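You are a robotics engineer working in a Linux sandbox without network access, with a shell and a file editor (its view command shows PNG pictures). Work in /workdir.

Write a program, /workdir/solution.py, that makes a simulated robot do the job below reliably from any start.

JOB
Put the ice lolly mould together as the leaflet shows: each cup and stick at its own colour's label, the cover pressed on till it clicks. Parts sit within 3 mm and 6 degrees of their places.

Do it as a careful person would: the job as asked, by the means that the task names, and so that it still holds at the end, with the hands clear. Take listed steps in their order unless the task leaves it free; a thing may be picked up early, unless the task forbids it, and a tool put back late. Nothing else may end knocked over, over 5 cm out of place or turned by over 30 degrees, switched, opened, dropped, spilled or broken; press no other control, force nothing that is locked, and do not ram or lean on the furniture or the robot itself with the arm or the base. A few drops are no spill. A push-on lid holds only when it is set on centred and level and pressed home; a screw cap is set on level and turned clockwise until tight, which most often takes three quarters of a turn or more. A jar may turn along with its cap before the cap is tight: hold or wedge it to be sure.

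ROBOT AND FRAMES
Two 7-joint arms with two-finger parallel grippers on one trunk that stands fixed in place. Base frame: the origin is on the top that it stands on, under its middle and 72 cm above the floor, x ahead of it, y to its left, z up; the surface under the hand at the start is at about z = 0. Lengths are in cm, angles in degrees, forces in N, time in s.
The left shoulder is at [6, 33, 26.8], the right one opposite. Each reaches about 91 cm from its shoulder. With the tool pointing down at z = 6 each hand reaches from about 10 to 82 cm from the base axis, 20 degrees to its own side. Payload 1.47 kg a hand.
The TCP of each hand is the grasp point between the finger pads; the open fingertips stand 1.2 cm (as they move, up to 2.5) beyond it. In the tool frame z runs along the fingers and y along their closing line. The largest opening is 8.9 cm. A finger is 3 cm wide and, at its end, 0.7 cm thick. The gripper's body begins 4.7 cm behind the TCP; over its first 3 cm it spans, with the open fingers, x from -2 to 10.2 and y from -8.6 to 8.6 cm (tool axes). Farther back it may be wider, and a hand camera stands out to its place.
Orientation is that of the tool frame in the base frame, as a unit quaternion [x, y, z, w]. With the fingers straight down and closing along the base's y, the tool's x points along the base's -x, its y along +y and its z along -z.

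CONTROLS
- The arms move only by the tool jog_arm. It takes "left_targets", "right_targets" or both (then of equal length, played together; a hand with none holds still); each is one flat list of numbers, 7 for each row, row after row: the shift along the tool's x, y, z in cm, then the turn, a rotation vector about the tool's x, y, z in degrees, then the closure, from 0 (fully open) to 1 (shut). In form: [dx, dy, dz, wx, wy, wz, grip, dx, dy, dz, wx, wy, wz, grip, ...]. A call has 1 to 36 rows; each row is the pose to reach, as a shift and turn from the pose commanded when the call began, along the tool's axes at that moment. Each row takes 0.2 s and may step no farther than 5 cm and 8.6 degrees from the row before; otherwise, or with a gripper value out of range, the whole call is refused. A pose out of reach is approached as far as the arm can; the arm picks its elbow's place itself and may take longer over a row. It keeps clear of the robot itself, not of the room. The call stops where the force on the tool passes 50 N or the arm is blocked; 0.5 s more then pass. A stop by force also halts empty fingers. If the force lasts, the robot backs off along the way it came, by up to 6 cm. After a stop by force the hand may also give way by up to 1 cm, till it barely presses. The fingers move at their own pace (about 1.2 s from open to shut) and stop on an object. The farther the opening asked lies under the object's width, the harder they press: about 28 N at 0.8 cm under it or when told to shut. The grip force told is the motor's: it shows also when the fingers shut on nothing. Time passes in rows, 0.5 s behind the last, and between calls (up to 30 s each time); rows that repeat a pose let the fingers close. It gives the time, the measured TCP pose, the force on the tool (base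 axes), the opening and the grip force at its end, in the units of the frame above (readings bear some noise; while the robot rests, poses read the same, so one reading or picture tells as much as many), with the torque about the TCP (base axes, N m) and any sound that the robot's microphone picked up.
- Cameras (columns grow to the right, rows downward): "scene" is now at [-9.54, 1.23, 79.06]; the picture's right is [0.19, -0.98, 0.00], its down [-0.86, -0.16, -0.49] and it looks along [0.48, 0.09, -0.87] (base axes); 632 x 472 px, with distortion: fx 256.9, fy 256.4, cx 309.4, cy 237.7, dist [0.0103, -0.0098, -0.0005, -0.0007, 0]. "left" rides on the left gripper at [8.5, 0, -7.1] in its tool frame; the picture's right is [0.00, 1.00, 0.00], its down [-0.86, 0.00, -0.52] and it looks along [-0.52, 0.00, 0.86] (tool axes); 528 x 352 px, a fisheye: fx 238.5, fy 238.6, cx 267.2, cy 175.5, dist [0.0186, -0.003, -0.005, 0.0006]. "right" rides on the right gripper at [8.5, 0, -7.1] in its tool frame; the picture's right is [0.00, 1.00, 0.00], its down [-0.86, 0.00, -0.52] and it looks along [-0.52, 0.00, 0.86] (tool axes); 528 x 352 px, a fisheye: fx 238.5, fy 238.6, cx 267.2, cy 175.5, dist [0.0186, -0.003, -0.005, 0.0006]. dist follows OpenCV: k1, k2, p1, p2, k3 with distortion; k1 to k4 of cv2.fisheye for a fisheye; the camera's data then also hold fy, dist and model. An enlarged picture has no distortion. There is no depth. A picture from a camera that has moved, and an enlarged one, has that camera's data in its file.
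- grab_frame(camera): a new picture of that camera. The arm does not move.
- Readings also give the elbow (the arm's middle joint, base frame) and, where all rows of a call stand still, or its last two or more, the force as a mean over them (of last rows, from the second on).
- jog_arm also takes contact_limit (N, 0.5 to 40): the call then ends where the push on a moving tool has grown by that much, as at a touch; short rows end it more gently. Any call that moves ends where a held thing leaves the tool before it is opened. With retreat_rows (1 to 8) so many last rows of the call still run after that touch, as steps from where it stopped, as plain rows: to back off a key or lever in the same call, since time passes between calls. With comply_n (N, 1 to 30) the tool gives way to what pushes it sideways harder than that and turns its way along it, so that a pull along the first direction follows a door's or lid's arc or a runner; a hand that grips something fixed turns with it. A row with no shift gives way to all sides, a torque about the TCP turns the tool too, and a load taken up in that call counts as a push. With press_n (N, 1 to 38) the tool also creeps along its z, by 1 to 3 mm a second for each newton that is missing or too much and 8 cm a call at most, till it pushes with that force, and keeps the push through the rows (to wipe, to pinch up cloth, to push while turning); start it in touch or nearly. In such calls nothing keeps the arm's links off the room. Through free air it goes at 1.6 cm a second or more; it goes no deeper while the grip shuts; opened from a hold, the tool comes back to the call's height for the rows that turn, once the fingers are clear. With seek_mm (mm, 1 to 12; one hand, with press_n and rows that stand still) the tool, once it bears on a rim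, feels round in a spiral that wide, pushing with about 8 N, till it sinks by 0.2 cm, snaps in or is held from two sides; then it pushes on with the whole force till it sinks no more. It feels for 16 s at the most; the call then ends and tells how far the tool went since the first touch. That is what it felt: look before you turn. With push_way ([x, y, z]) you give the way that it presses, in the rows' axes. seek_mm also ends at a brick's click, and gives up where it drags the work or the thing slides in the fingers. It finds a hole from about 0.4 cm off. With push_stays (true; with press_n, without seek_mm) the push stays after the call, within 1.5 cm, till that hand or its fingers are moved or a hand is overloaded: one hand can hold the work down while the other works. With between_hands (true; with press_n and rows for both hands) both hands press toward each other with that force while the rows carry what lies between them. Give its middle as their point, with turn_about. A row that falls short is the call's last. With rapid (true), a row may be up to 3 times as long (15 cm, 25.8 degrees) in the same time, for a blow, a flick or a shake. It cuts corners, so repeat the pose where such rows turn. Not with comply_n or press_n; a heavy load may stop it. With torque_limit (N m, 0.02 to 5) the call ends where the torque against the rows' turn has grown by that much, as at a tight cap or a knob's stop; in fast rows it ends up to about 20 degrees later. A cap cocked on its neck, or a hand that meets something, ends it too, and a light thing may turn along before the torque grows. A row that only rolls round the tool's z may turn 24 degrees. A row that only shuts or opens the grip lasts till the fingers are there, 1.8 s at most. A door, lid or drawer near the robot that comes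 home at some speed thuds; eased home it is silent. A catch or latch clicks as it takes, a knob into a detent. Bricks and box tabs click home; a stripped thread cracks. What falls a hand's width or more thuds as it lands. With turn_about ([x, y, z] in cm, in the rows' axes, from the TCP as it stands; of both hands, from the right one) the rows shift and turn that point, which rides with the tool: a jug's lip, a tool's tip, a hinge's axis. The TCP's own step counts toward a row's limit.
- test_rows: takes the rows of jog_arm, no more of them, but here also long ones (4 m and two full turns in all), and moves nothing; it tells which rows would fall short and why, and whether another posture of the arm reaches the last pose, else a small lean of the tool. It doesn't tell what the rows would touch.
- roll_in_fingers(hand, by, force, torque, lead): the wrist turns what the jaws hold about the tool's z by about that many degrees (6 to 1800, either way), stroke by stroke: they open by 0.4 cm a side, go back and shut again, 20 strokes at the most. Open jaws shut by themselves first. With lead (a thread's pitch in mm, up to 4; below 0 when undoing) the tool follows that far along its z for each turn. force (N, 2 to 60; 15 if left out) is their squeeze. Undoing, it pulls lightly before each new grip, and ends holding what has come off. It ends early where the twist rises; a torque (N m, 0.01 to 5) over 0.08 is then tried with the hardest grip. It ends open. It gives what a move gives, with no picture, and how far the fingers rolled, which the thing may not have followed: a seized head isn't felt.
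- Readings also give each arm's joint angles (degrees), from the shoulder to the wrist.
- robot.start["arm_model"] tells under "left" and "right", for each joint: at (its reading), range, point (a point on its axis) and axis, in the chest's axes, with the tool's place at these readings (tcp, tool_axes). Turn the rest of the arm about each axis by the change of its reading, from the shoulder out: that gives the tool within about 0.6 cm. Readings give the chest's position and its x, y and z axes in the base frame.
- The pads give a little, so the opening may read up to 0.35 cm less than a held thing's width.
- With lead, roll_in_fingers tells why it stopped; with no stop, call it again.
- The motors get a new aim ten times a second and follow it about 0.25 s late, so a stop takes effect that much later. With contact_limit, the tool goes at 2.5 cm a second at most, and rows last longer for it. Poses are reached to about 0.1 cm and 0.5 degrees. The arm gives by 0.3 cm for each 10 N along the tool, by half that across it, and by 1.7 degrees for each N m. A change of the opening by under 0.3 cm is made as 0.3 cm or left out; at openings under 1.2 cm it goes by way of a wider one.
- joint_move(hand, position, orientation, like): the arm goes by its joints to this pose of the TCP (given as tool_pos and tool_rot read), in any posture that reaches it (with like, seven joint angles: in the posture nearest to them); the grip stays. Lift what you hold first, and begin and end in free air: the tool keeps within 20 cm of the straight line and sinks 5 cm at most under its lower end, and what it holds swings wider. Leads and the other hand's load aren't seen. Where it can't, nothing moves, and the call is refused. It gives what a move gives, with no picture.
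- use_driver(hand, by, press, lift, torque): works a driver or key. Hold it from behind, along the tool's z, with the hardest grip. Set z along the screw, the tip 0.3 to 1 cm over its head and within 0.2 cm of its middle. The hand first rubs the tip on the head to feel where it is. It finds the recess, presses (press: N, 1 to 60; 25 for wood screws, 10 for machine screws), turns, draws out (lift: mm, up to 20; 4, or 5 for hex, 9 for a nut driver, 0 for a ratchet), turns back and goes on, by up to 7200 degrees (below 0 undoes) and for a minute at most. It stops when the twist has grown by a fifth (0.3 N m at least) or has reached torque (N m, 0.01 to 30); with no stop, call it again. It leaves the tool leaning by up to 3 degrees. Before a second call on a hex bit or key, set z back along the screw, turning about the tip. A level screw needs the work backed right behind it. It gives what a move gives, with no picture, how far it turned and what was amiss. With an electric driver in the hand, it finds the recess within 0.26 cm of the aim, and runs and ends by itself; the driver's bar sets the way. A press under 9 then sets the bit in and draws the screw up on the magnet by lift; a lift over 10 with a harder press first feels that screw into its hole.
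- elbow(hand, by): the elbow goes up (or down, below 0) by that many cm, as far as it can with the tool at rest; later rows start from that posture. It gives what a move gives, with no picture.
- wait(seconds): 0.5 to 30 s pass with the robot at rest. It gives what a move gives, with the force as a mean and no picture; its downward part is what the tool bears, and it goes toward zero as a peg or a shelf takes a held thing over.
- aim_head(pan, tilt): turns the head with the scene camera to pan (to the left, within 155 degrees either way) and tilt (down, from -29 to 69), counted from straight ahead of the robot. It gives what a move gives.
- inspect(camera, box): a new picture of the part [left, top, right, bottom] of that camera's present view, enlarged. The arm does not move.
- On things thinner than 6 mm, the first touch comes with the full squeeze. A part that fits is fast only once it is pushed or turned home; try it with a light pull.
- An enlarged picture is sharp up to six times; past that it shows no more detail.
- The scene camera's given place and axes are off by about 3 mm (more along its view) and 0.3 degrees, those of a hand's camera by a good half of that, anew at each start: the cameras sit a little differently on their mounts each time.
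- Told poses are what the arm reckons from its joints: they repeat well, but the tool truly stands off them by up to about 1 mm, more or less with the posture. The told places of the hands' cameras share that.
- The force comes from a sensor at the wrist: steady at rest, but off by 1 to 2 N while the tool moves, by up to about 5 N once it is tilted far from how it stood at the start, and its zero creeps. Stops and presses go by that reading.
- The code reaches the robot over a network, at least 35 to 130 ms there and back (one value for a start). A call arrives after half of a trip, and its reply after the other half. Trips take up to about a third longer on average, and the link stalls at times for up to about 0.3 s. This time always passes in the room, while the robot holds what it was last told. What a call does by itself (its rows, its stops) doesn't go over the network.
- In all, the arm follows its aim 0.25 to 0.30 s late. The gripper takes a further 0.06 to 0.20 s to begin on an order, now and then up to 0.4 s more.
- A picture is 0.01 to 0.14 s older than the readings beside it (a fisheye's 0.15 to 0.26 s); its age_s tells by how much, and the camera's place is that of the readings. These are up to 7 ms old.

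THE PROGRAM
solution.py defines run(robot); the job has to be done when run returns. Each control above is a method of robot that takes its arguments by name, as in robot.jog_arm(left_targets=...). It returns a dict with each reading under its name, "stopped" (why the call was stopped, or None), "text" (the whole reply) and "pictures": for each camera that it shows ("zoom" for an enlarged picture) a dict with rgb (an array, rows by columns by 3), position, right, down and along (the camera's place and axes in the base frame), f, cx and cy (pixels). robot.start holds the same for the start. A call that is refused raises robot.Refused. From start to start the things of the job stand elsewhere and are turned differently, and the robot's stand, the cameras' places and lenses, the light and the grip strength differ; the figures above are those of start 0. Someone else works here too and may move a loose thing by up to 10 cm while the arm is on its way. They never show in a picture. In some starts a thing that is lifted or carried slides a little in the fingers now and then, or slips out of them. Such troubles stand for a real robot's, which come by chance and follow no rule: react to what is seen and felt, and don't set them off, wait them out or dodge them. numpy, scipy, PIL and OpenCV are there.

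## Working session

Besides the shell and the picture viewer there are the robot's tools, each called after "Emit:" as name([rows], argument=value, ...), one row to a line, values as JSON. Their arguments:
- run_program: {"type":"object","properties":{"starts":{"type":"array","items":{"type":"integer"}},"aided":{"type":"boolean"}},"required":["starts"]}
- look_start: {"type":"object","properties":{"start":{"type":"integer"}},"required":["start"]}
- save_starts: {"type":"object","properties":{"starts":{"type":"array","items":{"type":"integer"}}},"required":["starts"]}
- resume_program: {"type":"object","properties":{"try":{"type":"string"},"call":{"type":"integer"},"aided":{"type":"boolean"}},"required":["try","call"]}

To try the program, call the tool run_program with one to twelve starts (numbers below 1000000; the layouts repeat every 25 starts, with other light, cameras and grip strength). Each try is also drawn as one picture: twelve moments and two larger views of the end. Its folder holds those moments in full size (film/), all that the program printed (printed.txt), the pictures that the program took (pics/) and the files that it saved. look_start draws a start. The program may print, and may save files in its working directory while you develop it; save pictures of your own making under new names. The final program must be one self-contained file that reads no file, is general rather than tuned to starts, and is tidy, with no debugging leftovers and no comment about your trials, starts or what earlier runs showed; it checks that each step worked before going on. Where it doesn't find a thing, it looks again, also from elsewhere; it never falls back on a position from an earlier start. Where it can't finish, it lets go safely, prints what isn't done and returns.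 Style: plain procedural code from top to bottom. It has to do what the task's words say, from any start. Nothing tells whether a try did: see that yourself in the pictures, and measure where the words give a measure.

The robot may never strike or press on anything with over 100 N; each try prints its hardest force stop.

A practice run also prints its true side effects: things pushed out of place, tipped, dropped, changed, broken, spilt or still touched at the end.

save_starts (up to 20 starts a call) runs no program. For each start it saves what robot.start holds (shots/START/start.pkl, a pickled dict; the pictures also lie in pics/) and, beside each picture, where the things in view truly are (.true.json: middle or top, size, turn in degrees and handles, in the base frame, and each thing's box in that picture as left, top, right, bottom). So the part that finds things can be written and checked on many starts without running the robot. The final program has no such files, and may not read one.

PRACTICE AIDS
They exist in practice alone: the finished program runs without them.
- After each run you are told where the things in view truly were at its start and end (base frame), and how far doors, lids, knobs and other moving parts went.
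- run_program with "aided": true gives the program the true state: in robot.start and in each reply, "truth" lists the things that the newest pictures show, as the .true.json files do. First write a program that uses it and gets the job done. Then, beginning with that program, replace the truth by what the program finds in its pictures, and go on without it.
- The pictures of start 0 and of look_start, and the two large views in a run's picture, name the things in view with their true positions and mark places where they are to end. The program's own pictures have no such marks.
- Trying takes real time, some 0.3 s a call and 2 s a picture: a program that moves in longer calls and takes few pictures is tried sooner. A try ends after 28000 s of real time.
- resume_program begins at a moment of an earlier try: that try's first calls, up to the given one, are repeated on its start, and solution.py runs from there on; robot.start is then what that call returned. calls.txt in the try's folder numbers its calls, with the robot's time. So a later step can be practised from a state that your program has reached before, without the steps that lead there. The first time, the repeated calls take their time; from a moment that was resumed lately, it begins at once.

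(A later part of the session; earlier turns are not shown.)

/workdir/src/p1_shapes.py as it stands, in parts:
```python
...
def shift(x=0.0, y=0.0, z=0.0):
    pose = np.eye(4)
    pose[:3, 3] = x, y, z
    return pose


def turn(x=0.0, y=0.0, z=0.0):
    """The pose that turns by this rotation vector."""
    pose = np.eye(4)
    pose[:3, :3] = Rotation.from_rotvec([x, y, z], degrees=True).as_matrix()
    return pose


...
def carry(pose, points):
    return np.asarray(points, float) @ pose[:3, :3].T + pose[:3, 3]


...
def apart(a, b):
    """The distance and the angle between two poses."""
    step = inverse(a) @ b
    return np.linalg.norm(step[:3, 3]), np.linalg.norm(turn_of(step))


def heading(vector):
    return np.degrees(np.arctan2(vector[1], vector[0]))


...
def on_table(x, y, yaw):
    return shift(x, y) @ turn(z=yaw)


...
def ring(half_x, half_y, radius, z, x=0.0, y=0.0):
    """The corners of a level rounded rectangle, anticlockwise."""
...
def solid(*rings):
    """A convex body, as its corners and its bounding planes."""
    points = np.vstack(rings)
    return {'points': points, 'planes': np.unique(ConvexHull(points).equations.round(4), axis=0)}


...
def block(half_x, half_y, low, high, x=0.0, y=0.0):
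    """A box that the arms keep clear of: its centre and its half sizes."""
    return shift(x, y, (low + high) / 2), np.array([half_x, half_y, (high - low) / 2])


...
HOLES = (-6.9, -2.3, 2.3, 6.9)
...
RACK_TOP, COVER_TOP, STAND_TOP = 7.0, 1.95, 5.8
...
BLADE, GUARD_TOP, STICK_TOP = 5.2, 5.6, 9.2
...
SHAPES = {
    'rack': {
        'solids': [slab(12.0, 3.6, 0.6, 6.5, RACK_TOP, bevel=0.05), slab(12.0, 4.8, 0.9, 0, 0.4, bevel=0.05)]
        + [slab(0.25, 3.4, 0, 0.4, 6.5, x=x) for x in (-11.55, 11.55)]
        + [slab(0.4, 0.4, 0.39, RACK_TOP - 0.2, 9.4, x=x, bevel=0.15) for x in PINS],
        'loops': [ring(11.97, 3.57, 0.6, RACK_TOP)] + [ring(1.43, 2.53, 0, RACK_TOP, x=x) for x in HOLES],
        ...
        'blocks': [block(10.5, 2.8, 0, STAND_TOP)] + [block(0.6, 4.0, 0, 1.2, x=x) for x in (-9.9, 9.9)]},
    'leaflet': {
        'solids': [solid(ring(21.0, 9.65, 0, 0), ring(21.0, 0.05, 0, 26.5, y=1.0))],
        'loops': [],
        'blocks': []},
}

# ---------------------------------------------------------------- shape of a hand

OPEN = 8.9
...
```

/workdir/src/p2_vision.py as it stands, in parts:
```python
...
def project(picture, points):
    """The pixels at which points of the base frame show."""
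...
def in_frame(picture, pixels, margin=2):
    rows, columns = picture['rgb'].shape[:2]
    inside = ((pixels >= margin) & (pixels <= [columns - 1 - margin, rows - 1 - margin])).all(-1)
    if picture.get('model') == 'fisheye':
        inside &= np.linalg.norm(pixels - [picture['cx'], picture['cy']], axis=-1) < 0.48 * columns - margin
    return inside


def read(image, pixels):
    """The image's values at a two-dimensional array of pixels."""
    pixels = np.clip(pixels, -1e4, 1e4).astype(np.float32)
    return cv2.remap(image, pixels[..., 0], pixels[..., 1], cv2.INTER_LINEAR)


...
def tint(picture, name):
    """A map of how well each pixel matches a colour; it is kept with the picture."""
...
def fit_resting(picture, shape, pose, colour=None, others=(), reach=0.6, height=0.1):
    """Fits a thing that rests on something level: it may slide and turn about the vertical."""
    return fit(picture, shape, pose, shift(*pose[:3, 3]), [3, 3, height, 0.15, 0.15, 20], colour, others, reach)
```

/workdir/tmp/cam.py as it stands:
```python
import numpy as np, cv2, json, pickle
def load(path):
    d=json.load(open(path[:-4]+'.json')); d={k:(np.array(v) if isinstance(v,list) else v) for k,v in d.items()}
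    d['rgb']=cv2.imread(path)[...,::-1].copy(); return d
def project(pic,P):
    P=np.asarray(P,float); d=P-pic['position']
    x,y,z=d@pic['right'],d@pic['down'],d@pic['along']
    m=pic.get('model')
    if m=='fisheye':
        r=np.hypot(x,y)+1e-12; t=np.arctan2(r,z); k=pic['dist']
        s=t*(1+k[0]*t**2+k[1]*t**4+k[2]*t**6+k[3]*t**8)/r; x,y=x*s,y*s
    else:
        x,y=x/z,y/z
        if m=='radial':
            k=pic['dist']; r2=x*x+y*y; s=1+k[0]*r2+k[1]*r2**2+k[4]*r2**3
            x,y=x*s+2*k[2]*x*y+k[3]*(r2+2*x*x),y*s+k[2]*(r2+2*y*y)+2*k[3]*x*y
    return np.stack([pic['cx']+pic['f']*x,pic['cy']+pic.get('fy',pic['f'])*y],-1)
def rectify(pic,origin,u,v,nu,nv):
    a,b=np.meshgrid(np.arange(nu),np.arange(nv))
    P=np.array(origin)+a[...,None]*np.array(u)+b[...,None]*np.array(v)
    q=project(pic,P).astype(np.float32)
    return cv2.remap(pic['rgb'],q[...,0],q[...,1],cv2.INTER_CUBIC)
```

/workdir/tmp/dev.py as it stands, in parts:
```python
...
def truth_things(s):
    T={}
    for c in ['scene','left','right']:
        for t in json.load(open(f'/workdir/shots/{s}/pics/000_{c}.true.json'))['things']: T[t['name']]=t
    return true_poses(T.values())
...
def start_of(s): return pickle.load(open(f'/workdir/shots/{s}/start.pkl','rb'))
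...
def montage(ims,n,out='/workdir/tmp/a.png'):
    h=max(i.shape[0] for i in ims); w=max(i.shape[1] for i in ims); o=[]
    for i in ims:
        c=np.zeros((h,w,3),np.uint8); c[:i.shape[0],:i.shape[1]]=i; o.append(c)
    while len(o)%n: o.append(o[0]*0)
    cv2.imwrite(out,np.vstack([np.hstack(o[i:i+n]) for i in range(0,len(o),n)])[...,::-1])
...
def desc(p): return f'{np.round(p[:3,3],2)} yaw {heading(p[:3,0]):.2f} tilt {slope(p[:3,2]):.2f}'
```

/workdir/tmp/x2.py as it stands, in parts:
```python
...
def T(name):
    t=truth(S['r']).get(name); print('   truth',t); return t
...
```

View /workdir/tmp/a.png

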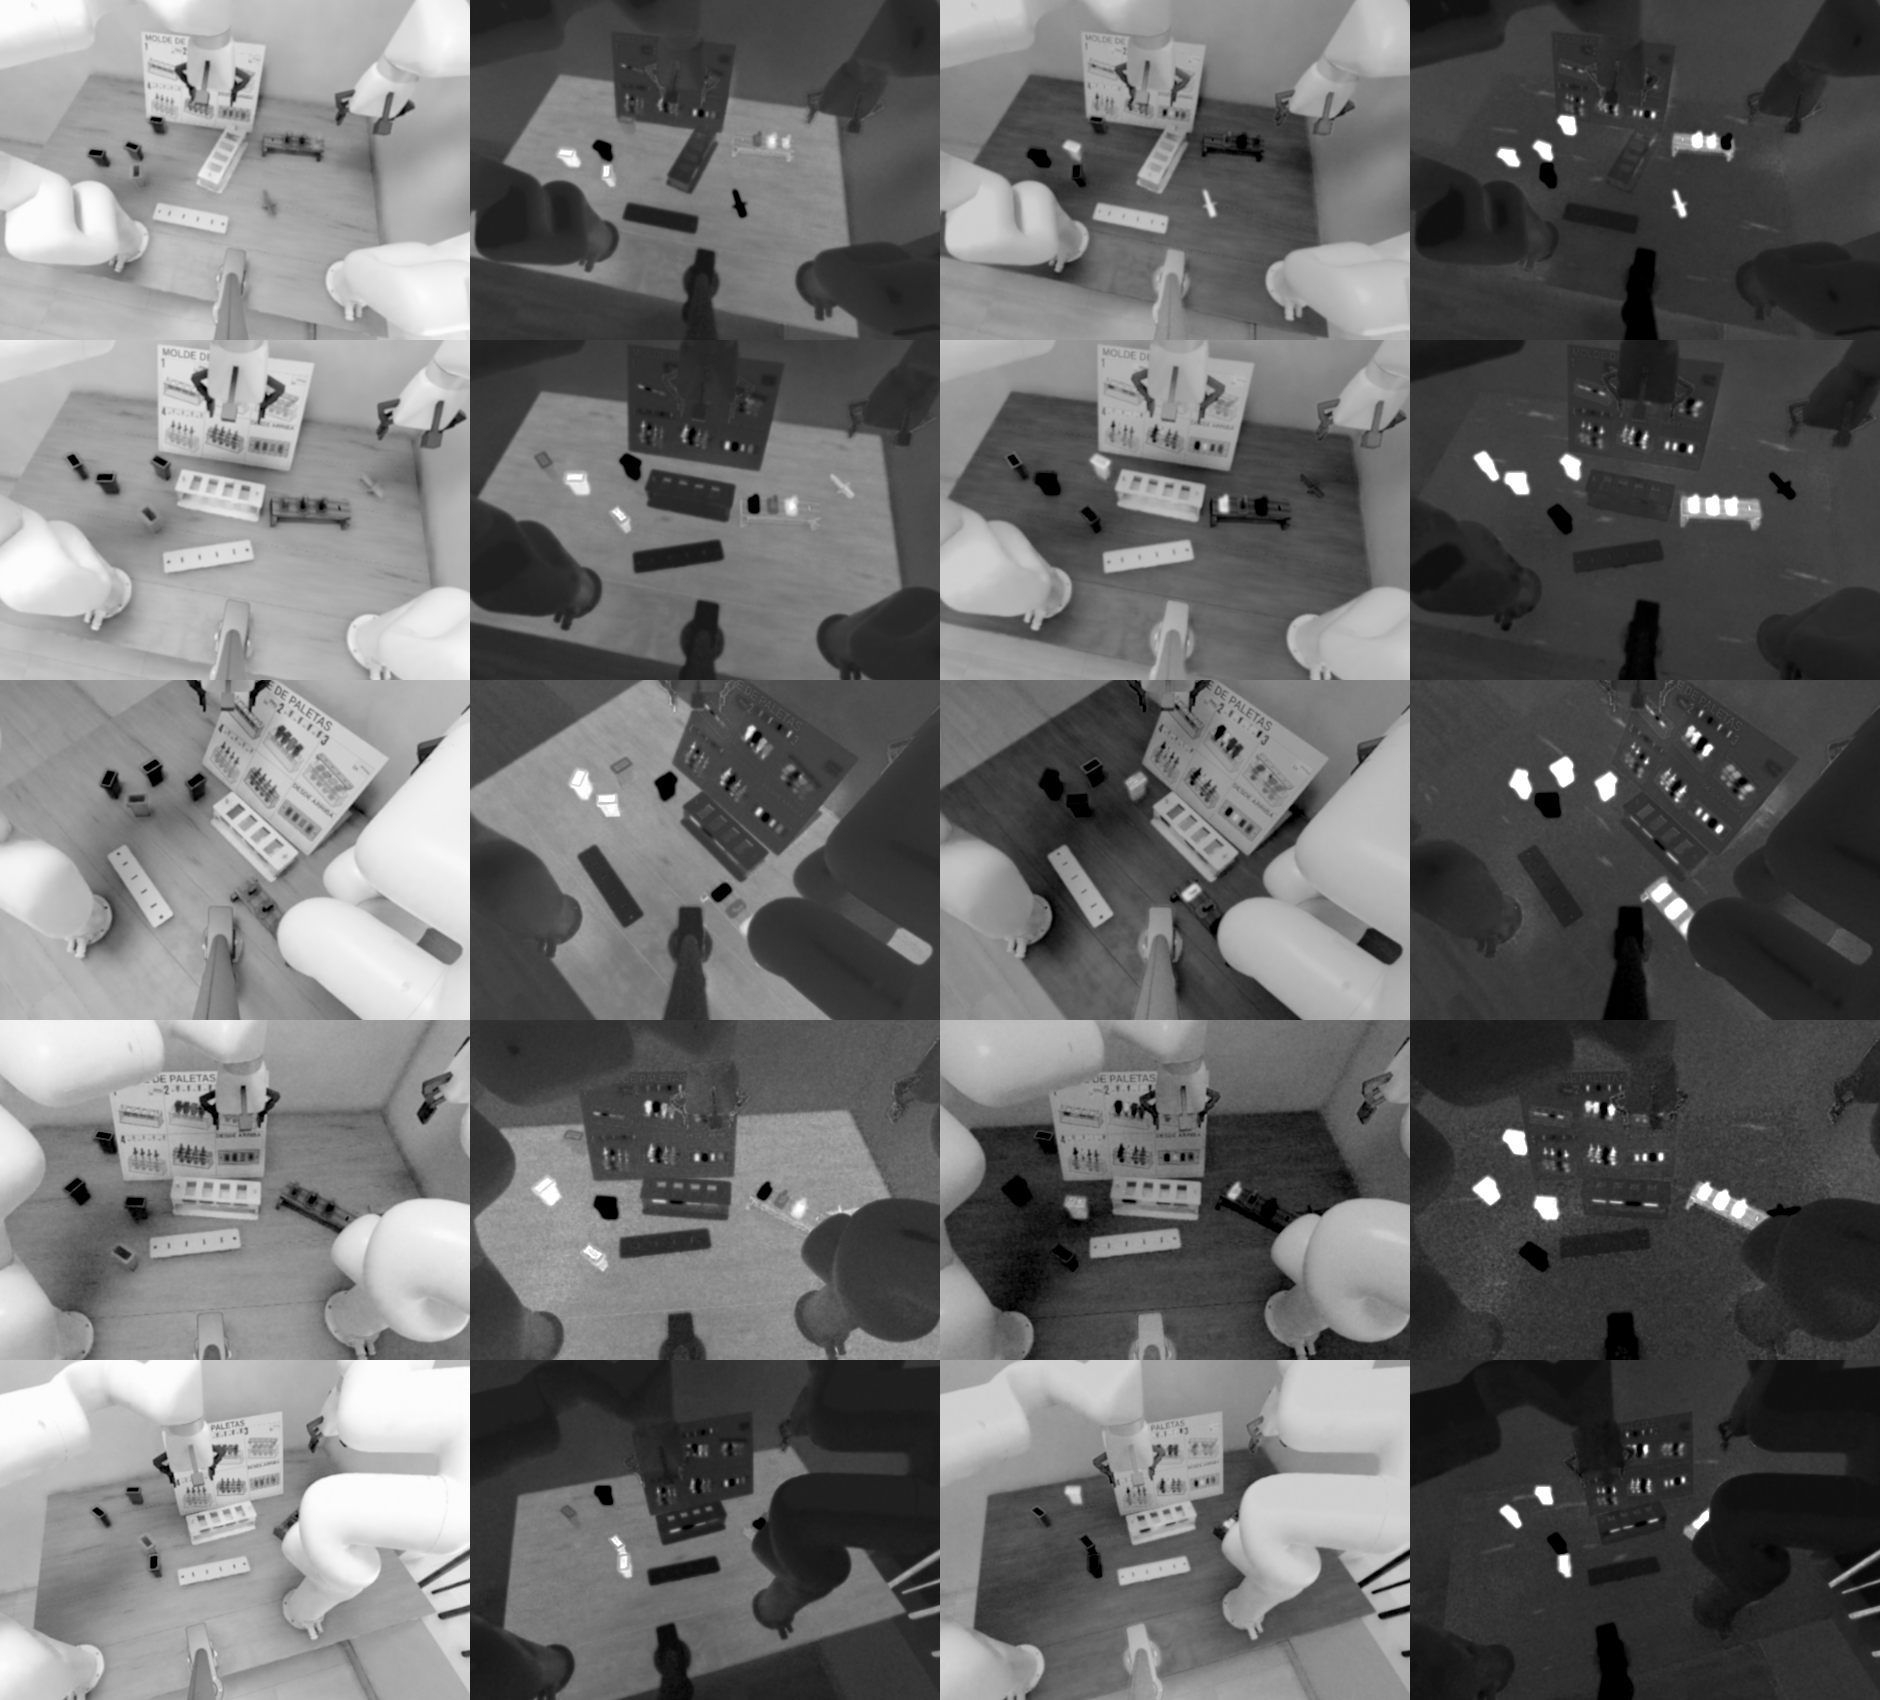

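```bash
cd /workdir && python3 - <<'E'
s=open('src/p1_shapes.py').read()
a=s.index("    'leaflet': {"); b=s.index("# ---------------------------------------------------------------- shape of a hand")
s=s[:a]+"""    'leaflet': {
        'solids': [solid(ring(21.0, 0.05, 0, 0, y=-9.5), ring(21.0, 0.05, 0, 26.5, y=5.3))],
        'loops': [],
        'blocks': [(shift(0, -2.1, 13.25) @ turn(x=-29.2) @ shift(y=2), np.array([21.0, 2.2, 15.4])),
                   block(21.0, 4.5, 0, 26.5, y=6.5), block(21.0, 6.0, 0, 10.0, y=3.0)]},
}

"""+s[b:]
open('src/p1_shapes.py','w').write(s)
E
cat > src/p3_finding.py <<'E'

# ---------------------------------------------------------------- finding things anywhere on the table

# The table's plane is searched on this grid.
CORNER, CELL = np.array([-25.0, -100.0]), 0.25
GRID = np.moveaxis(np.mgrid[:560, :800], 0, -1) * CELL + CORNER


def plan_view(picture, colour, height, stride=1):
    """A colour's map laid over the grid at this height, and where the picture covers the grid."""
    grid = GRID[::stride, ::stride]
    if (height, stride) not in picture:
        picture[height, stride] = project(picture, np.dstack([grid, np.full(grid.shape[:2], height)]))
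    pixels = picture[height, stride]
    return read(tint(picture, colour), pixels), in_frame(picture, pixels)


def find_table(picture):
    """The table's far right corner, where the walls meet, as a pose whose x points through the far wall."""
    redness, covered = plan_view(picture, 'red', 0.0, 2)
    near = covered & (np.linalg.norm(GRID[::2, ::2] - [30, 0], axis=-1) < 40)
    wood = covered & (np.abs(redness - np.percentile(redness[near], 75)) < 0.09)
    wood = cv2.morphologyEx(wood.astype(np.uint8), cv2.MORPH_OPEN, np.ones((7, 7)))
    count, patches, stats, _ = cv2.connectedComponentsWithStats(wood)
    large = [k for k in range(1, count) if stats[k, 4] > 400 and near[patches == k].any()]
    corners = cv2.boxPoints(cv2.minAreaRect(GRID[::2, ::2][np.isin(patches, large)].astype(np.float32)))
    short = min(corners[1] - corners[0], corners[2] - corners[1], key=np.linalg.norm)
    facing = turn(z=heading(short * np.sign(short @ corners.mean(0))))
    corners = corners @ facing[:2, :2]
    return facing @ shift(corners[:, 0].max(), corners[:, 1].min())


def straddles(corners, pitch=2.0):
    """Pairs of points just within and just beyond the edges of a flat face."""
    normal = np.cross(corners[1] - corners[0], corners[2] - corners[1])
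    pairs = []
    for a, b in zip(corners, np.roll(corners, -1, 0)):
        outward = np.cross(b - a, normal) / np.linalg.norm(np.cross(b - a, normal))
        count = max(round(np.linalg.norm(b - a) / pitch), 1)
        pairs += [a + (b - a) * (k + 0.5) / count + np.outer([-0.7, 0.7], outward) for k in range(count)]
    return np.array(pairs)


# For each large thing: the colour that sets it off, by how much, and where.
OUTLINES = {
    'leaflet': ('grey', 0.2, straddles(np.array([[-21, -9.5, 0], [21, -9.5, 0], [21, 5.3, 26.5], [-21, 5.3, 26.5]]), 4)),
    'rack': ('grey', 0.25, np.vstack([straddles(ring(12.0, 3.6, 0, RACK_TOP))]
                                     + [straddles(ring(1.43, 2.53, 0, RACK_TOP, x=x))[:, ::-1] for x in HOLES])),
    'cover': ('grey', 0.6, straddles(ring(11.7, 2.8, 0, COVER_TOP))),
    'stand': ('wood', 0.5, straddles(ring(10.5, 2.8, 0, STAND_TOP))),
}


def large_guesses(picture, kind):
    """The likeliest poses of a large thing, from the contrast along its outline."""
    colour, contrast, pairs = OUTLINES[kind]
    layers = {}
    for z in set(pairs[..., 2].round(1).ravel()):
        values, covered = plan_view(picture, colour, z, 2)
        layers[z] = np.pad(np.where(covered, values / contrast, np.nan), 60, constant_values=np.nan)
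    rows, columns = GRID[::2, ::2].shape[:2]
    yaws, scores = np.arange(-180, 0, 3), []
    for yaw in yaws:
        cells = np.round(carry(turn(z=yaw), pairs)[..., :2] / (2 * CELL)).astype(int) + 60
        score = np.zeros((rows // 2, columns // 2), np.float32)
        for cell, heights in zip(cells, pairs[..., 2].round(1)):
            inner, outer = (layers[z][i:i + rows:2, j:j + columns:2] for (i, j), z in zip(cell, heights))
            score += np.fmin(np.fmax(inner - outer, 0), 1)
        scores.append(score / len(pairs))
    scores, guesses = np.array(scores), []
    for _ in range(5):
        k, i, j = np.unravel_index(np.argmax(scores), scores.shape)
        guesses.append((scores[k, i, j], on_table(*GRID[4 * i, 4 * j], yaws[k])))
        scores[:, max(i - 2, 0):i + 3, max(j - 2, 0):j + 3] = 0
    return guesses


def resting(kind, tipped):
    """The pose in which a part that is tipped this way touches the table, with its middle over the origin."""
    points = carry(tipped, np.vstack([body['points'] for body in SHAPES[kind]['solids']]))
    return shift(*-(points.min(0) + points.max(0))[:2] / 2, -points[:, 2].min()) @ tipped


# How the coloured parts may rest: their kind, their pose, which of their solids show, and the turn that repeats it.
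RESTS = [('cup', np.eye(4), slice(None), 180), ('cup', resting('cup', turn(x=180)), slice(None), 180),
         ('cup', resting('cup', turn(y=85.4)), slice(None), 360), ('cup', resting('cup', turn(x=84.1)), slice(None), 360),
         ('stick', shift(z=STAND_TOP - BLADE), slice(0, 2), 180),
         ('stick', resting('stick', turn(y=-104.3)), slice(None), 360)]


def silhouette(picture, bodies, pose, centre, size):
    """A square of the grid round `centre` that shows what these solids hide of the table."""
    eye, canvas = picture['position'], np.zeros((size, size), np.uint8)
    for body in bodies:
        rays = carry(pose, body['points']) - eye
        cells = (eye[:2] + rays[:, :2] * eye[2] / np.maximum(-rays[:, 2:], 1) - centre) / CELL + (size - 1) / 2
        cv2.fillConvexPoly(canvas, cv2.convexHull(np.round(16 * cells[:, ::-1]).astype(np.int32)), 1, shift=4)
    return canvas


def small_guesses(picture, colour):
    """For each patch of a colour: how well the part that suits it best covers it, its kind and its pose."""
    values, covered = plan_view(picture, colour, 0.0)
    mask = cv2.morphologyEx((covered & (values > 0.4)).astype(np.uint8), cv2.MORPH_CLOSE, np.ones((3, 3)))
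    count, patches, stats, centres = cv2.connectedComponentsWithStats(mask)
    eye, guesses = picture['position'], []
    for k in 1 + np.argsort(-stats[1:, 4])[:8]:
        if stats[k, 4] * CELL ** 2 < 7:
            break
        size = int(np.clip(2 * stats[k, 2:4].max(), 60, 240))
        patch = cv2.getRectSubPix((patches == k).astype(np.float32), (size, size), tuple(centres[k]))
        centre, options = CORNER + CELL * centres[k, ::-1], []
        for kind, rest, shown, period in RESTS:
            nearer = 1 - carry(rest, SHAPES[kind]['solids'][0]['points']).mean(0)[2] / eye[2]
            for yaw in range(0, period, 12):
                pose = on_table(*eye[:2] + (centre - eye[:2]) * nearer, yaw) @ rest
                for _ in range(2):
                    drawn = silhouette(picture, SHAPES[kind]['solids'][shown], pose, centre, size)
                    sums = cv2.moments(drawn)
                    off = np.array([sums['m01'], sums['m10']]) / (sums['m00'] + 1e-6) - (size - 1) / 2
                    pose = shift(*-off * CELL * nearer) @ pose
                options.append((np.minimum(drawn, patch).sum() / np.maximum(drawn, patch).sum(), kind, pose))
        guesses.append(sorted(options, key=lambda option: -option[0]))
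    return guesses
E
cat > tmp/t7.py <<'E'
exec(open('/workdir/tmp/dev.py').read())
def err(p,t):
    d=min((apart(t,p@turn(z=a)) for a in (0,180)),key=lambda x:x[1]); return f'{d[0]:.1f}cm {d[1]:.0f}d'
ims=[]
for s in range(25):
    pic=start_of(s)['pictures']['scene']; T=truth_things(s); t0=time.time()
    tb=find_table(pic); print('start',s,'table',desc(tb))
    im=pic['rgb'].copy(); px=project(pic,carry(tb,[[0,120,0],[0,0,0],[-80,0,0],[-80,120,0]])); cv2.polylines(im,[px.astype(np.int32)],True,(0,255,255)); ims.append(im[:,:])
    for k in OUTLINES:
        G=large_guesses(pic,k); o=[]
        for sc,p in G[:3]:
            p2,q=fit_resting(pic,SHAPES[k],p,reach=1.2,height=.3); o.append(f'{sc:.2f}/{q:.2f} {err(p2,T[k])}')
        print('   ',k,' | '.join(o))
    print('   t',round(time.time()-t0,1))
montage([cv2.resize(i,None,fx=.6,fy=.6,interpolation=cv2.INTER_AREA) for i in ims],5)
E
python3 tmp/t7.py
```

```text
start 0 table [ 75.5 -43.5   0. ] yaw 0.00 tilt 0.00
    leaflet 0.75/0.86 1.0cm 0d | 0.55/0.86 1.0cm 0d | 0.49/0.35 18.2cm 79d
    rack 0.71/0.97 0.8cm 0d | 0.66/0.72 5.3cm 1d | 0.55/0.74 3.8cm 0d
    cover 0.99/1.00 0.6cm 0d | 0.72/0.79 4.5cm 0d | 0.69/0.73 4.6cm 0d
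    stand 0.61/0.48 1.9cm 17d | 0.58/0.35 50.2cm 64d | 0.57/0.51 50.8cm 73d
   t 0.8
start 1 table [ 74. -48.   0.] yaw 0.00 tilt 0.00
    leaflet 0.91/0.92 0.2cm 0d | 0.51/0.56 5.9cm 0d | 0.51/0.40 2.2cm 8d
    rack 0.87/0.97 0.3cm 0d | 0.59/0.70 4.7cm 0d | 0.55/0.77 4.5cm 0d
    cover 0.96/0.99 0.3cm 0d | 0.72/0.75 4.4cm 1d | 0.67/0.77 4.7cm 0d
    stand 0.82/0.61 0.8cm 0d | 0.71/0.33 65.5cm 31d | 0.61/0.58 3.3cm 3d
   t 0.8
start 2 table [ 75.5 -52.5   0. ] yaw 0.00 tilt 0.00
    leaflet 0.78/0.81 0.9cm 0d | 0.65/0.78 0.4cm 3d | 0.52/0.48 33.9cm 26d
    rack 0.89/0.98 0.7cm 0d | 0.64/0.77 4.2cm 0d | 0.64/0.75 5.1cm 0d
    cover 1.00/1.00 0.5cm 1d | 0.68/0.77 4.7cm 1d | 0.67/0.85 4.4cm 1d
    stand 0.65/0.71 1.0cm 2d | 0.60/0.38 4.3cm 3d | 0.59/0.46 53.0cm 49d
   t 0.8
start 3 table [ 73.5 -43.    0. ] yaw 0.00 tilt 0.00
    leaflet 0.73/0.82 0.9cm 0d | 0.54/0.43 27.1cm 3d | 0.53/0.48 3.3cm 8d
    rack 0.73/0.97 1.0cm 1d | 0.49/0.47 26.1cm 25d | 0.48/0.56 8.6cm 81d
    cover 1.00/0.95 0.8cm 0d | 0.72/0.73 4.8cm 0d | 0.71/0.84 4.4cm 1d
    stand 0.71/0.69 0.7cm 1d | 0.64/0.44 3.7cm 1d | 0.56/0.54 6.2cm 6d
   t 0.8
start 4 table [ 75. -43.   0.] yaw 0.00 tilt 0.00
    leaflet 0.81/0.84 0.3cm 0d | 0.58/0.57 8.8cm 0d | 0.56/0.50 20.3cm 10d
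    rack 0.93/1.00 0.3cm 0d | 0.72/0.80 4.5cm 0d | 0.61/0.74 4.7cm 0d
    cover 0.89/0.96 0.2cm 0d | 0.71/0.79 4.5cm 0d | 0.66/0.78 4.6cm 0d
    stand 0.76/0.75 0.3cm 0d | 0.64/0.46 3.7cm 5d | 0.58/0.57 47.3cm 73d
   t 0.8
start 5 table [ 73.5 -42.5   0. ] yaw 0.00 tilt 0.00
    leaflet 0.89/0.88 0.3cm 1d | 0.56/0.58 5.7cm 0d | 0.53/0.46 18.4cm 9d
    rack 0.90/0.95 0.4cm 1d | 0.70/0.74 4.7cm 1d | 0.65/0.72 4.3cm 1d
    cover 0.99/0.99 0.5cm 1d | 0.70/0.81 4.2cm 0d | 0.69/0.78 4.8cm 1d
    stand 0.80/0.78 0.4cm 1d | 0.70/0.43 57.6cm 59d | 0.61/0.56 2.2cm 4d
   t 0.8
start 6 table [ 10.91 -69.94   0.  ] yaw -44.17 tilt 0.00
    leaflet 0.84/0.72 0.8cm 1d | 0.55/0.69 0.8cm 3d | 0.54/0.43 10.8cm 21d
    rack 0.89/0.96 0.7cm 0d | 0.63/0.71 3.9cm 0d | 0.63/0.73 5.3cm 0d
    cover 1.00/0.96 0.6cm 0d | 0.67/0.74 4.0cm 0d | 0.67/0.75 5.1cm 0d
    stand 0.61/0.32 46.2cm 28d | 0.58/0.26 46.5cm 29d | 0.54/0.33 0.6cm 5d
   t 0.8
start 7 table [ 74.5 -43.    0. ] yaw 0.00 tilt 0.00
    leaflet 0.90/0.90 0.2cm 0d | 0.61/0.90 0.2cm 0d | 0.52/0.55 8.1cm 0d
    rack 0.76/0.98 0.1cm 1d | 0.57/0.74 4.6cm 0d | 0.53/0.78 4.5cm 1d
    cover 0.98/1.00 0.0cm 0d | 0.70/0.74 4.4cm 0d | 0.70/0.82 4.5cm 0d
    stand 0.77/0.48 0.9cm 10d | 0.70/0.61 1.9cm 1d | 0.68/0.43 5.5cm 1d
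   t 0.8
start 8 table [ 74.5 -42.5   0. ] yaw 0.00 tilt 0.00
    leaflet 0.83/0.82 0.5cm 0d | 0.58/0.48 2.4cm 7d | 0.50/0.47 13.0cm 75d
    rack 0.92/0.99 0.5cm 0d | 0.68/0.76 4.2cm 0d | 0.67/0.73 5.0cm 0d
    cover 0.94/0.99 0.5cm 0d | 0.75/0.74 4.1cm 0d | 0.67/0.77 5.0cm 0d
    stand 0.69/0.76 0.5cm 1d | 0.64/0.40 60.8cm 76d | 0.63/0.56 6.3cm 3d
   t 0.8
start 9 table [ 75.  -62.5   0. ] yaw 0.00 tilt 0.00
    leaflet 0.89/0.88 0.7cm 0d | 0.64/0.53 0.9cm 4d | 0.53/0.88 0.7cm 0d
    rack 0.86/0.98 0.6cm 0d | 0.63/0.74 4.4cm 0d | 0.60/0.53 9.3cm 86d
    cover 0.98/0.99 0.6cm 0d | 0.71/0.47 79.4cm 51d | 0.67/0.76 5.1cm 0d
    stand 0.76/0.76 0.8cm 1d | 0.74/0.48 1.9cm 1d | 0.64/0.47 6.4cm 6d
   t 0.8
start 10 table [ 75.5 -44.    0. ] yaw 0.00 tilt 0.00
    leaflet 0.78/0.82 0.9cm 0d | 0.69/0.43 1.0cm 6d | 0.57/0.40 30.4cm 71d
    rack 0.89/0.97 0.6cm 0d | 0.69/0.74 4.6cm 0d | 0.66/0.75 4.7cm 0d
    cover 0.97/0.99 0.3cm 0d | 0.72/0.73 4.0cm 0d | 0.68/0.85 4.8cm 0d
    stand 0.70/0.76 0.7cm 1d | 0.69/0.36 3.1cm 10d | 0.68/0.31 67.3cm 83d
   t 0.8
start 11 table [ 74.5 -42.5   0. ] yaw 0.00 tilt 0.00
    leaflet 0.92/0.87 0.2cm 0d | 0.54/0.46 3.2cm 6d | 0.49/0.53 4.8cm 1d
    rack 0.81/0.98 0.2cm 0d | 0.54/0.72 4.7cm 0d | 0.53/0.78 4.4cm 0d
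    cover 0.99/0.98 0.2cm 0d | 0.71/0.80 4.8cm 0d | 0.68/0.74 4.3cm 0d
    stand 0.77/0.69 0.2cm 1d | 0.60/0.56 7.0cm 5d | 0.59/0.37 5.9cm 8d
   t 0.8
start 12 table [ 74.5 -53.    0. ] yaw 0.00 tilt 0.00
    leaflet 0.87/0.92 0.3cm 0d | 0.61/0.92 0.3cm 0d | 0.51/0.55 5.0cm 0d
    rack 0.86/0.99 0.2cm 0d | 0.64/0.76 4.7cm 1d | 0.60/0.80 4.5cm 0d
    cover 0.93/0.99 0.2cm 0d | 0.69/0.81 4.5cm 0d | 0.66/0.82 4.6cm 0d
    stand 0.74/0.56 1.0cm 2d | 0.62/0.48 3.5cm 2d | 0.61/0.38 53.8cm 35d
   t 0.8
start 13 table [ 74.  -62.5   0. ] yaw 0.00 tilt 0.00
    leaflet 0.72/0.80 0.5cm 0d | 0.58/0.40 3.2cm 8d | 0.52/0.42 16.7cm 74d
    rack 0.85/1.00 0.5cm 0d | 0.62/0.74 4.2cm 0d | 0.55/0.75 5.0cm 0d
    cover 1.00/0.96 0.5cm 0d | 0.76/0.76 5.0cm 0d | 0.71/0.76 5.0cm 0d
    stand 0.78/0.53 1.9cm 5d | 0.62/0.49 6.9cm 1d | 0.59/0.47 61.9cm 0d
   t 0.8
start 14 table [ 74.5 -72.    0. ] yaw 0.00 tilt 0.00
    leaflet 0.75/0.86 0.6cm 0d | 0.60/0.61 1.9cm 8d | 0.51/0.66 10.5cm 0d
    rack 0.77/0.98 0.6cm 0d | 0.55/0.71 5.1cm 0d | 0.51/0.76 4.0cm 0d
    cover 1.00/0.98 0.6cm 0d | 0.86/0.45 77.7cm 2d | 0.81/0.43 85.5cm 5d
    stand 0.56/0.34 49.0cm 28d | 0.51/0.40 65.6cm 13d | 0.48/0.26 59.5cm 68d
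   t 0.8
start 15 table [ 74.5 -43.    0. ] yaw 0.00 tilt 0.00
    leaflet 0.92/0.91 0.2cm 0d | 0.61/0.61 3.0cm 5d | 0.52/0.54 5.7cm 0d
    rack 0.90/0.99 0.3cm 0d | 0.65/0.73 4.7cm 1d | 0.64/0.78 4.4cm 0d
    cover 0.99/0.99 0.3cm 0d | 0.71/0.72 4.9cm 0d | 0.68/0.81 4.2cm 0d
    stand 0.77/0.71 0.2cm 1d | 0.68/0.36 55.5cm 13d | 0.63/0.46 3.5cm 3d
   t 0.8
start 16 table [ 74.5 -48.    0. ] yaw 0.00 tilt 0.00
    leaflet 0.84/0.88 0.3cm 0d | 0.53/0.51 2.5cm 9d | 0.53/0.55 5.1cm 0d
    rack 0.90/1.00 0.2cm 0d | 0.62/0.75 4.7cm 0d | 0.56/0.75 4.5cm 0d
    cover 0.93/0.98 0.2cm 0d | 0.70/0.74 4.8cm 0d | 0.67/0.80 4.3cm 0d
    stand 0.81/0.81 0.2cm 1d | 0.67/0.51 2.0cm 2d | 0.58/0.47 6.3cm 3d
   t 0.8
start 17 table [ 75.5 -53.5   0. ] yaw 0.00 tilt 0.00
    leaflet 0.79/0.91 0.7cm 0d | 0.56/0.91 0.7cm 0d | 0.51/0.46 19.0cm 1d
    rack 0.87/0.99 0.6cm 1d | 0.63/0.73 4.7cm 0d | 0.59/0.72 4.6cm 1d
    cover 0.99/1.00 0.5cm 0d | 0.70/0.40 78.8cm 35d | 0.70/0.79 4.7cm 0d
    stand 0.77/0.73 0.8cm 0d | 0.64/0.31 51.4cm 53d | 0.63/0.34 0.2cm 11d
   t 0.8
start 18 table [ 69.  -47.5   0. ] yaw 0.00 tilt 0.00
    leaflet 0.78/0.85 0.5cm 1d | 0.55/0.49 6.2cm 4d | 0.55/0.51 18.7cm 0d
    rack 0.87/0.99 0.5cm 0d | 0.60/0.77 4.2cm 1d | 0.59/0.76 5.0cm 0d
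    cover 1.00/1.00 0.5cm 0d | 0.67/0.75 5.1cm 0d | 0.67/0.77 4.0cm 0d
    stand 0.77/0.74 0.4cm 0d | 0.66/0.61 4.0cm 8d | 0.65/0.46 49.3cm 38d
   t 0.8
start 19 table [ 75.  -63.5   0. ] yaw 0.00 tilt 0.00
    leaflet 0.86/0.83 1.2cm 0d | 0.52/0.67 1.0cm 2d | 0.50/0.52 5.9cm 0d
    rack 0.80/0.95 0.9cm 0d | 0.57/0.71 3.9cm 1d | 0.56/0.54 9.9cm 2d
    cover 1.00/1.00 0.8cm 1d | 0.67/0.73 5.1cm 1d | 0.67/0.76 4.1cm 0d
    stand 0.71/0.67 1.1cm 4d | 0.71/0.50 2.5cm 3d | 0.55/0.44 5.5cm 4d
   t 0.8
start 20 table [ 74.5 -62.5   0. ] yaw 0.00 tilt 0.00
    leaflet 0.88/0.87 0.4cm 1d | 0.69/0.57 1.3cm 4d | 0.53/0.52 5.6cm 1d
    rack 0.87/0.99 0.4cm 1d | 0.62/0.69 5.0cm 1d | 0.59/0.65 8.7cm 2d
    cover 0.97/0.98 0.6cm 0d | 0.80/0.40 71.9cm 4d | 0.77/0.40 73.8cm 3d
    stand 0.78/0.76 0.5cm 1d | 0.66/0.40 55.5cm 29d | 0.62/0.44 6.5cm 5d
   t 0.8
start 21 table [ 75.  -43.5   0. ] yaw 0.00 tilt 0.00
    leaflet 0.85/0.88 0.6cm 1d | 0.59/0.61 14.5cm 0d | 0.51/0.54 2.8cm 3d
    rack 0.95/0.99 0.5cm 0d | 0.66/0.73 4.5cm 0d | 0.64/0.72 4.8cm 1d
    cover 0.95/0.99 0.4cm 0d | 0.71/0.76 4.9cm 0d | 0.68/0.77 4.2cm 0d
    stand 0.76/0.79 0.5cm 0d | 0.67/0.61 1.8cm 0d | 0.65/0.47 6.5cm 1d
   t 0.8
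start 22 table [ 75.5 -62.5   0. ] yaw 0.00 tilt 0.00
    leaflet 0.88/0.89 0.9cm 0d | 0.56/0.52 1.8cm 4d | 0.51/0.49 4.9cm 0d
    rack 0.91/0.97 0.8cm 0d | 0.64/0.76 4.2cm 1d | 0.62/0.74 5.1cm 0d
    cover 0.87/0.91 0.8cm 0d | 0.72/0.77 5.3cm 0d | 0.63/0.67 3.6cm 0d
    stand 0.77/0.49 61.5cm 61d | 0.65/0.73 0.9cm 0d | 0.64/0.40 4.8cm 3d
   t 0.8
start 23 table [ 74.5 -43.    0. ] yaw 0.00 tilt 0.00
    leaflet 0.85/0.89 0.4cm 0d | 0.56/0.52 2.8cm 4d | 0.51/0.38 18.5cm 5d
    rack 0.96/0.97 0.3cm 0d | 0.71/0.75 4.8cm 0d | 0.69/0.78 4.4cm 0d
    cover 0.93/1.00 0.3cm 0d | 0.74/0.76 4.3cm 0d | 0.71/0.81 4.8cm 0d
    stand 0.83/0.81 0.1cm 1d | 0.63/0.58 1.6cm 3d | 0.62/0.57 5.5cm 2d
   t 0.8
start 24 table [  7.27 -43.36   0.  ] yaw -42.88 tilt 0.00
    leaflet 0.81/0.88 0.5cm 0d | 0.53/0.42 64.3cm 4d | 0.48/0.25 54.1cm 38d
    rack 0.92/0.98 0.4cm 0d | 0.69/0.78 4.4cm 1d | 0.67/0.71 4.8cm 1d
    cover 0.99/1.00 0.2cm 0d | 0.71/0.75 4.4cm 0d | 0.68/0.74 4.7cm 0d
    stand 0.59/0.31 44.4cm 43d | 0.58/0.37 53.0cm 45d | 0.54/0.40 55.1cm 49d
   t 0.8
```

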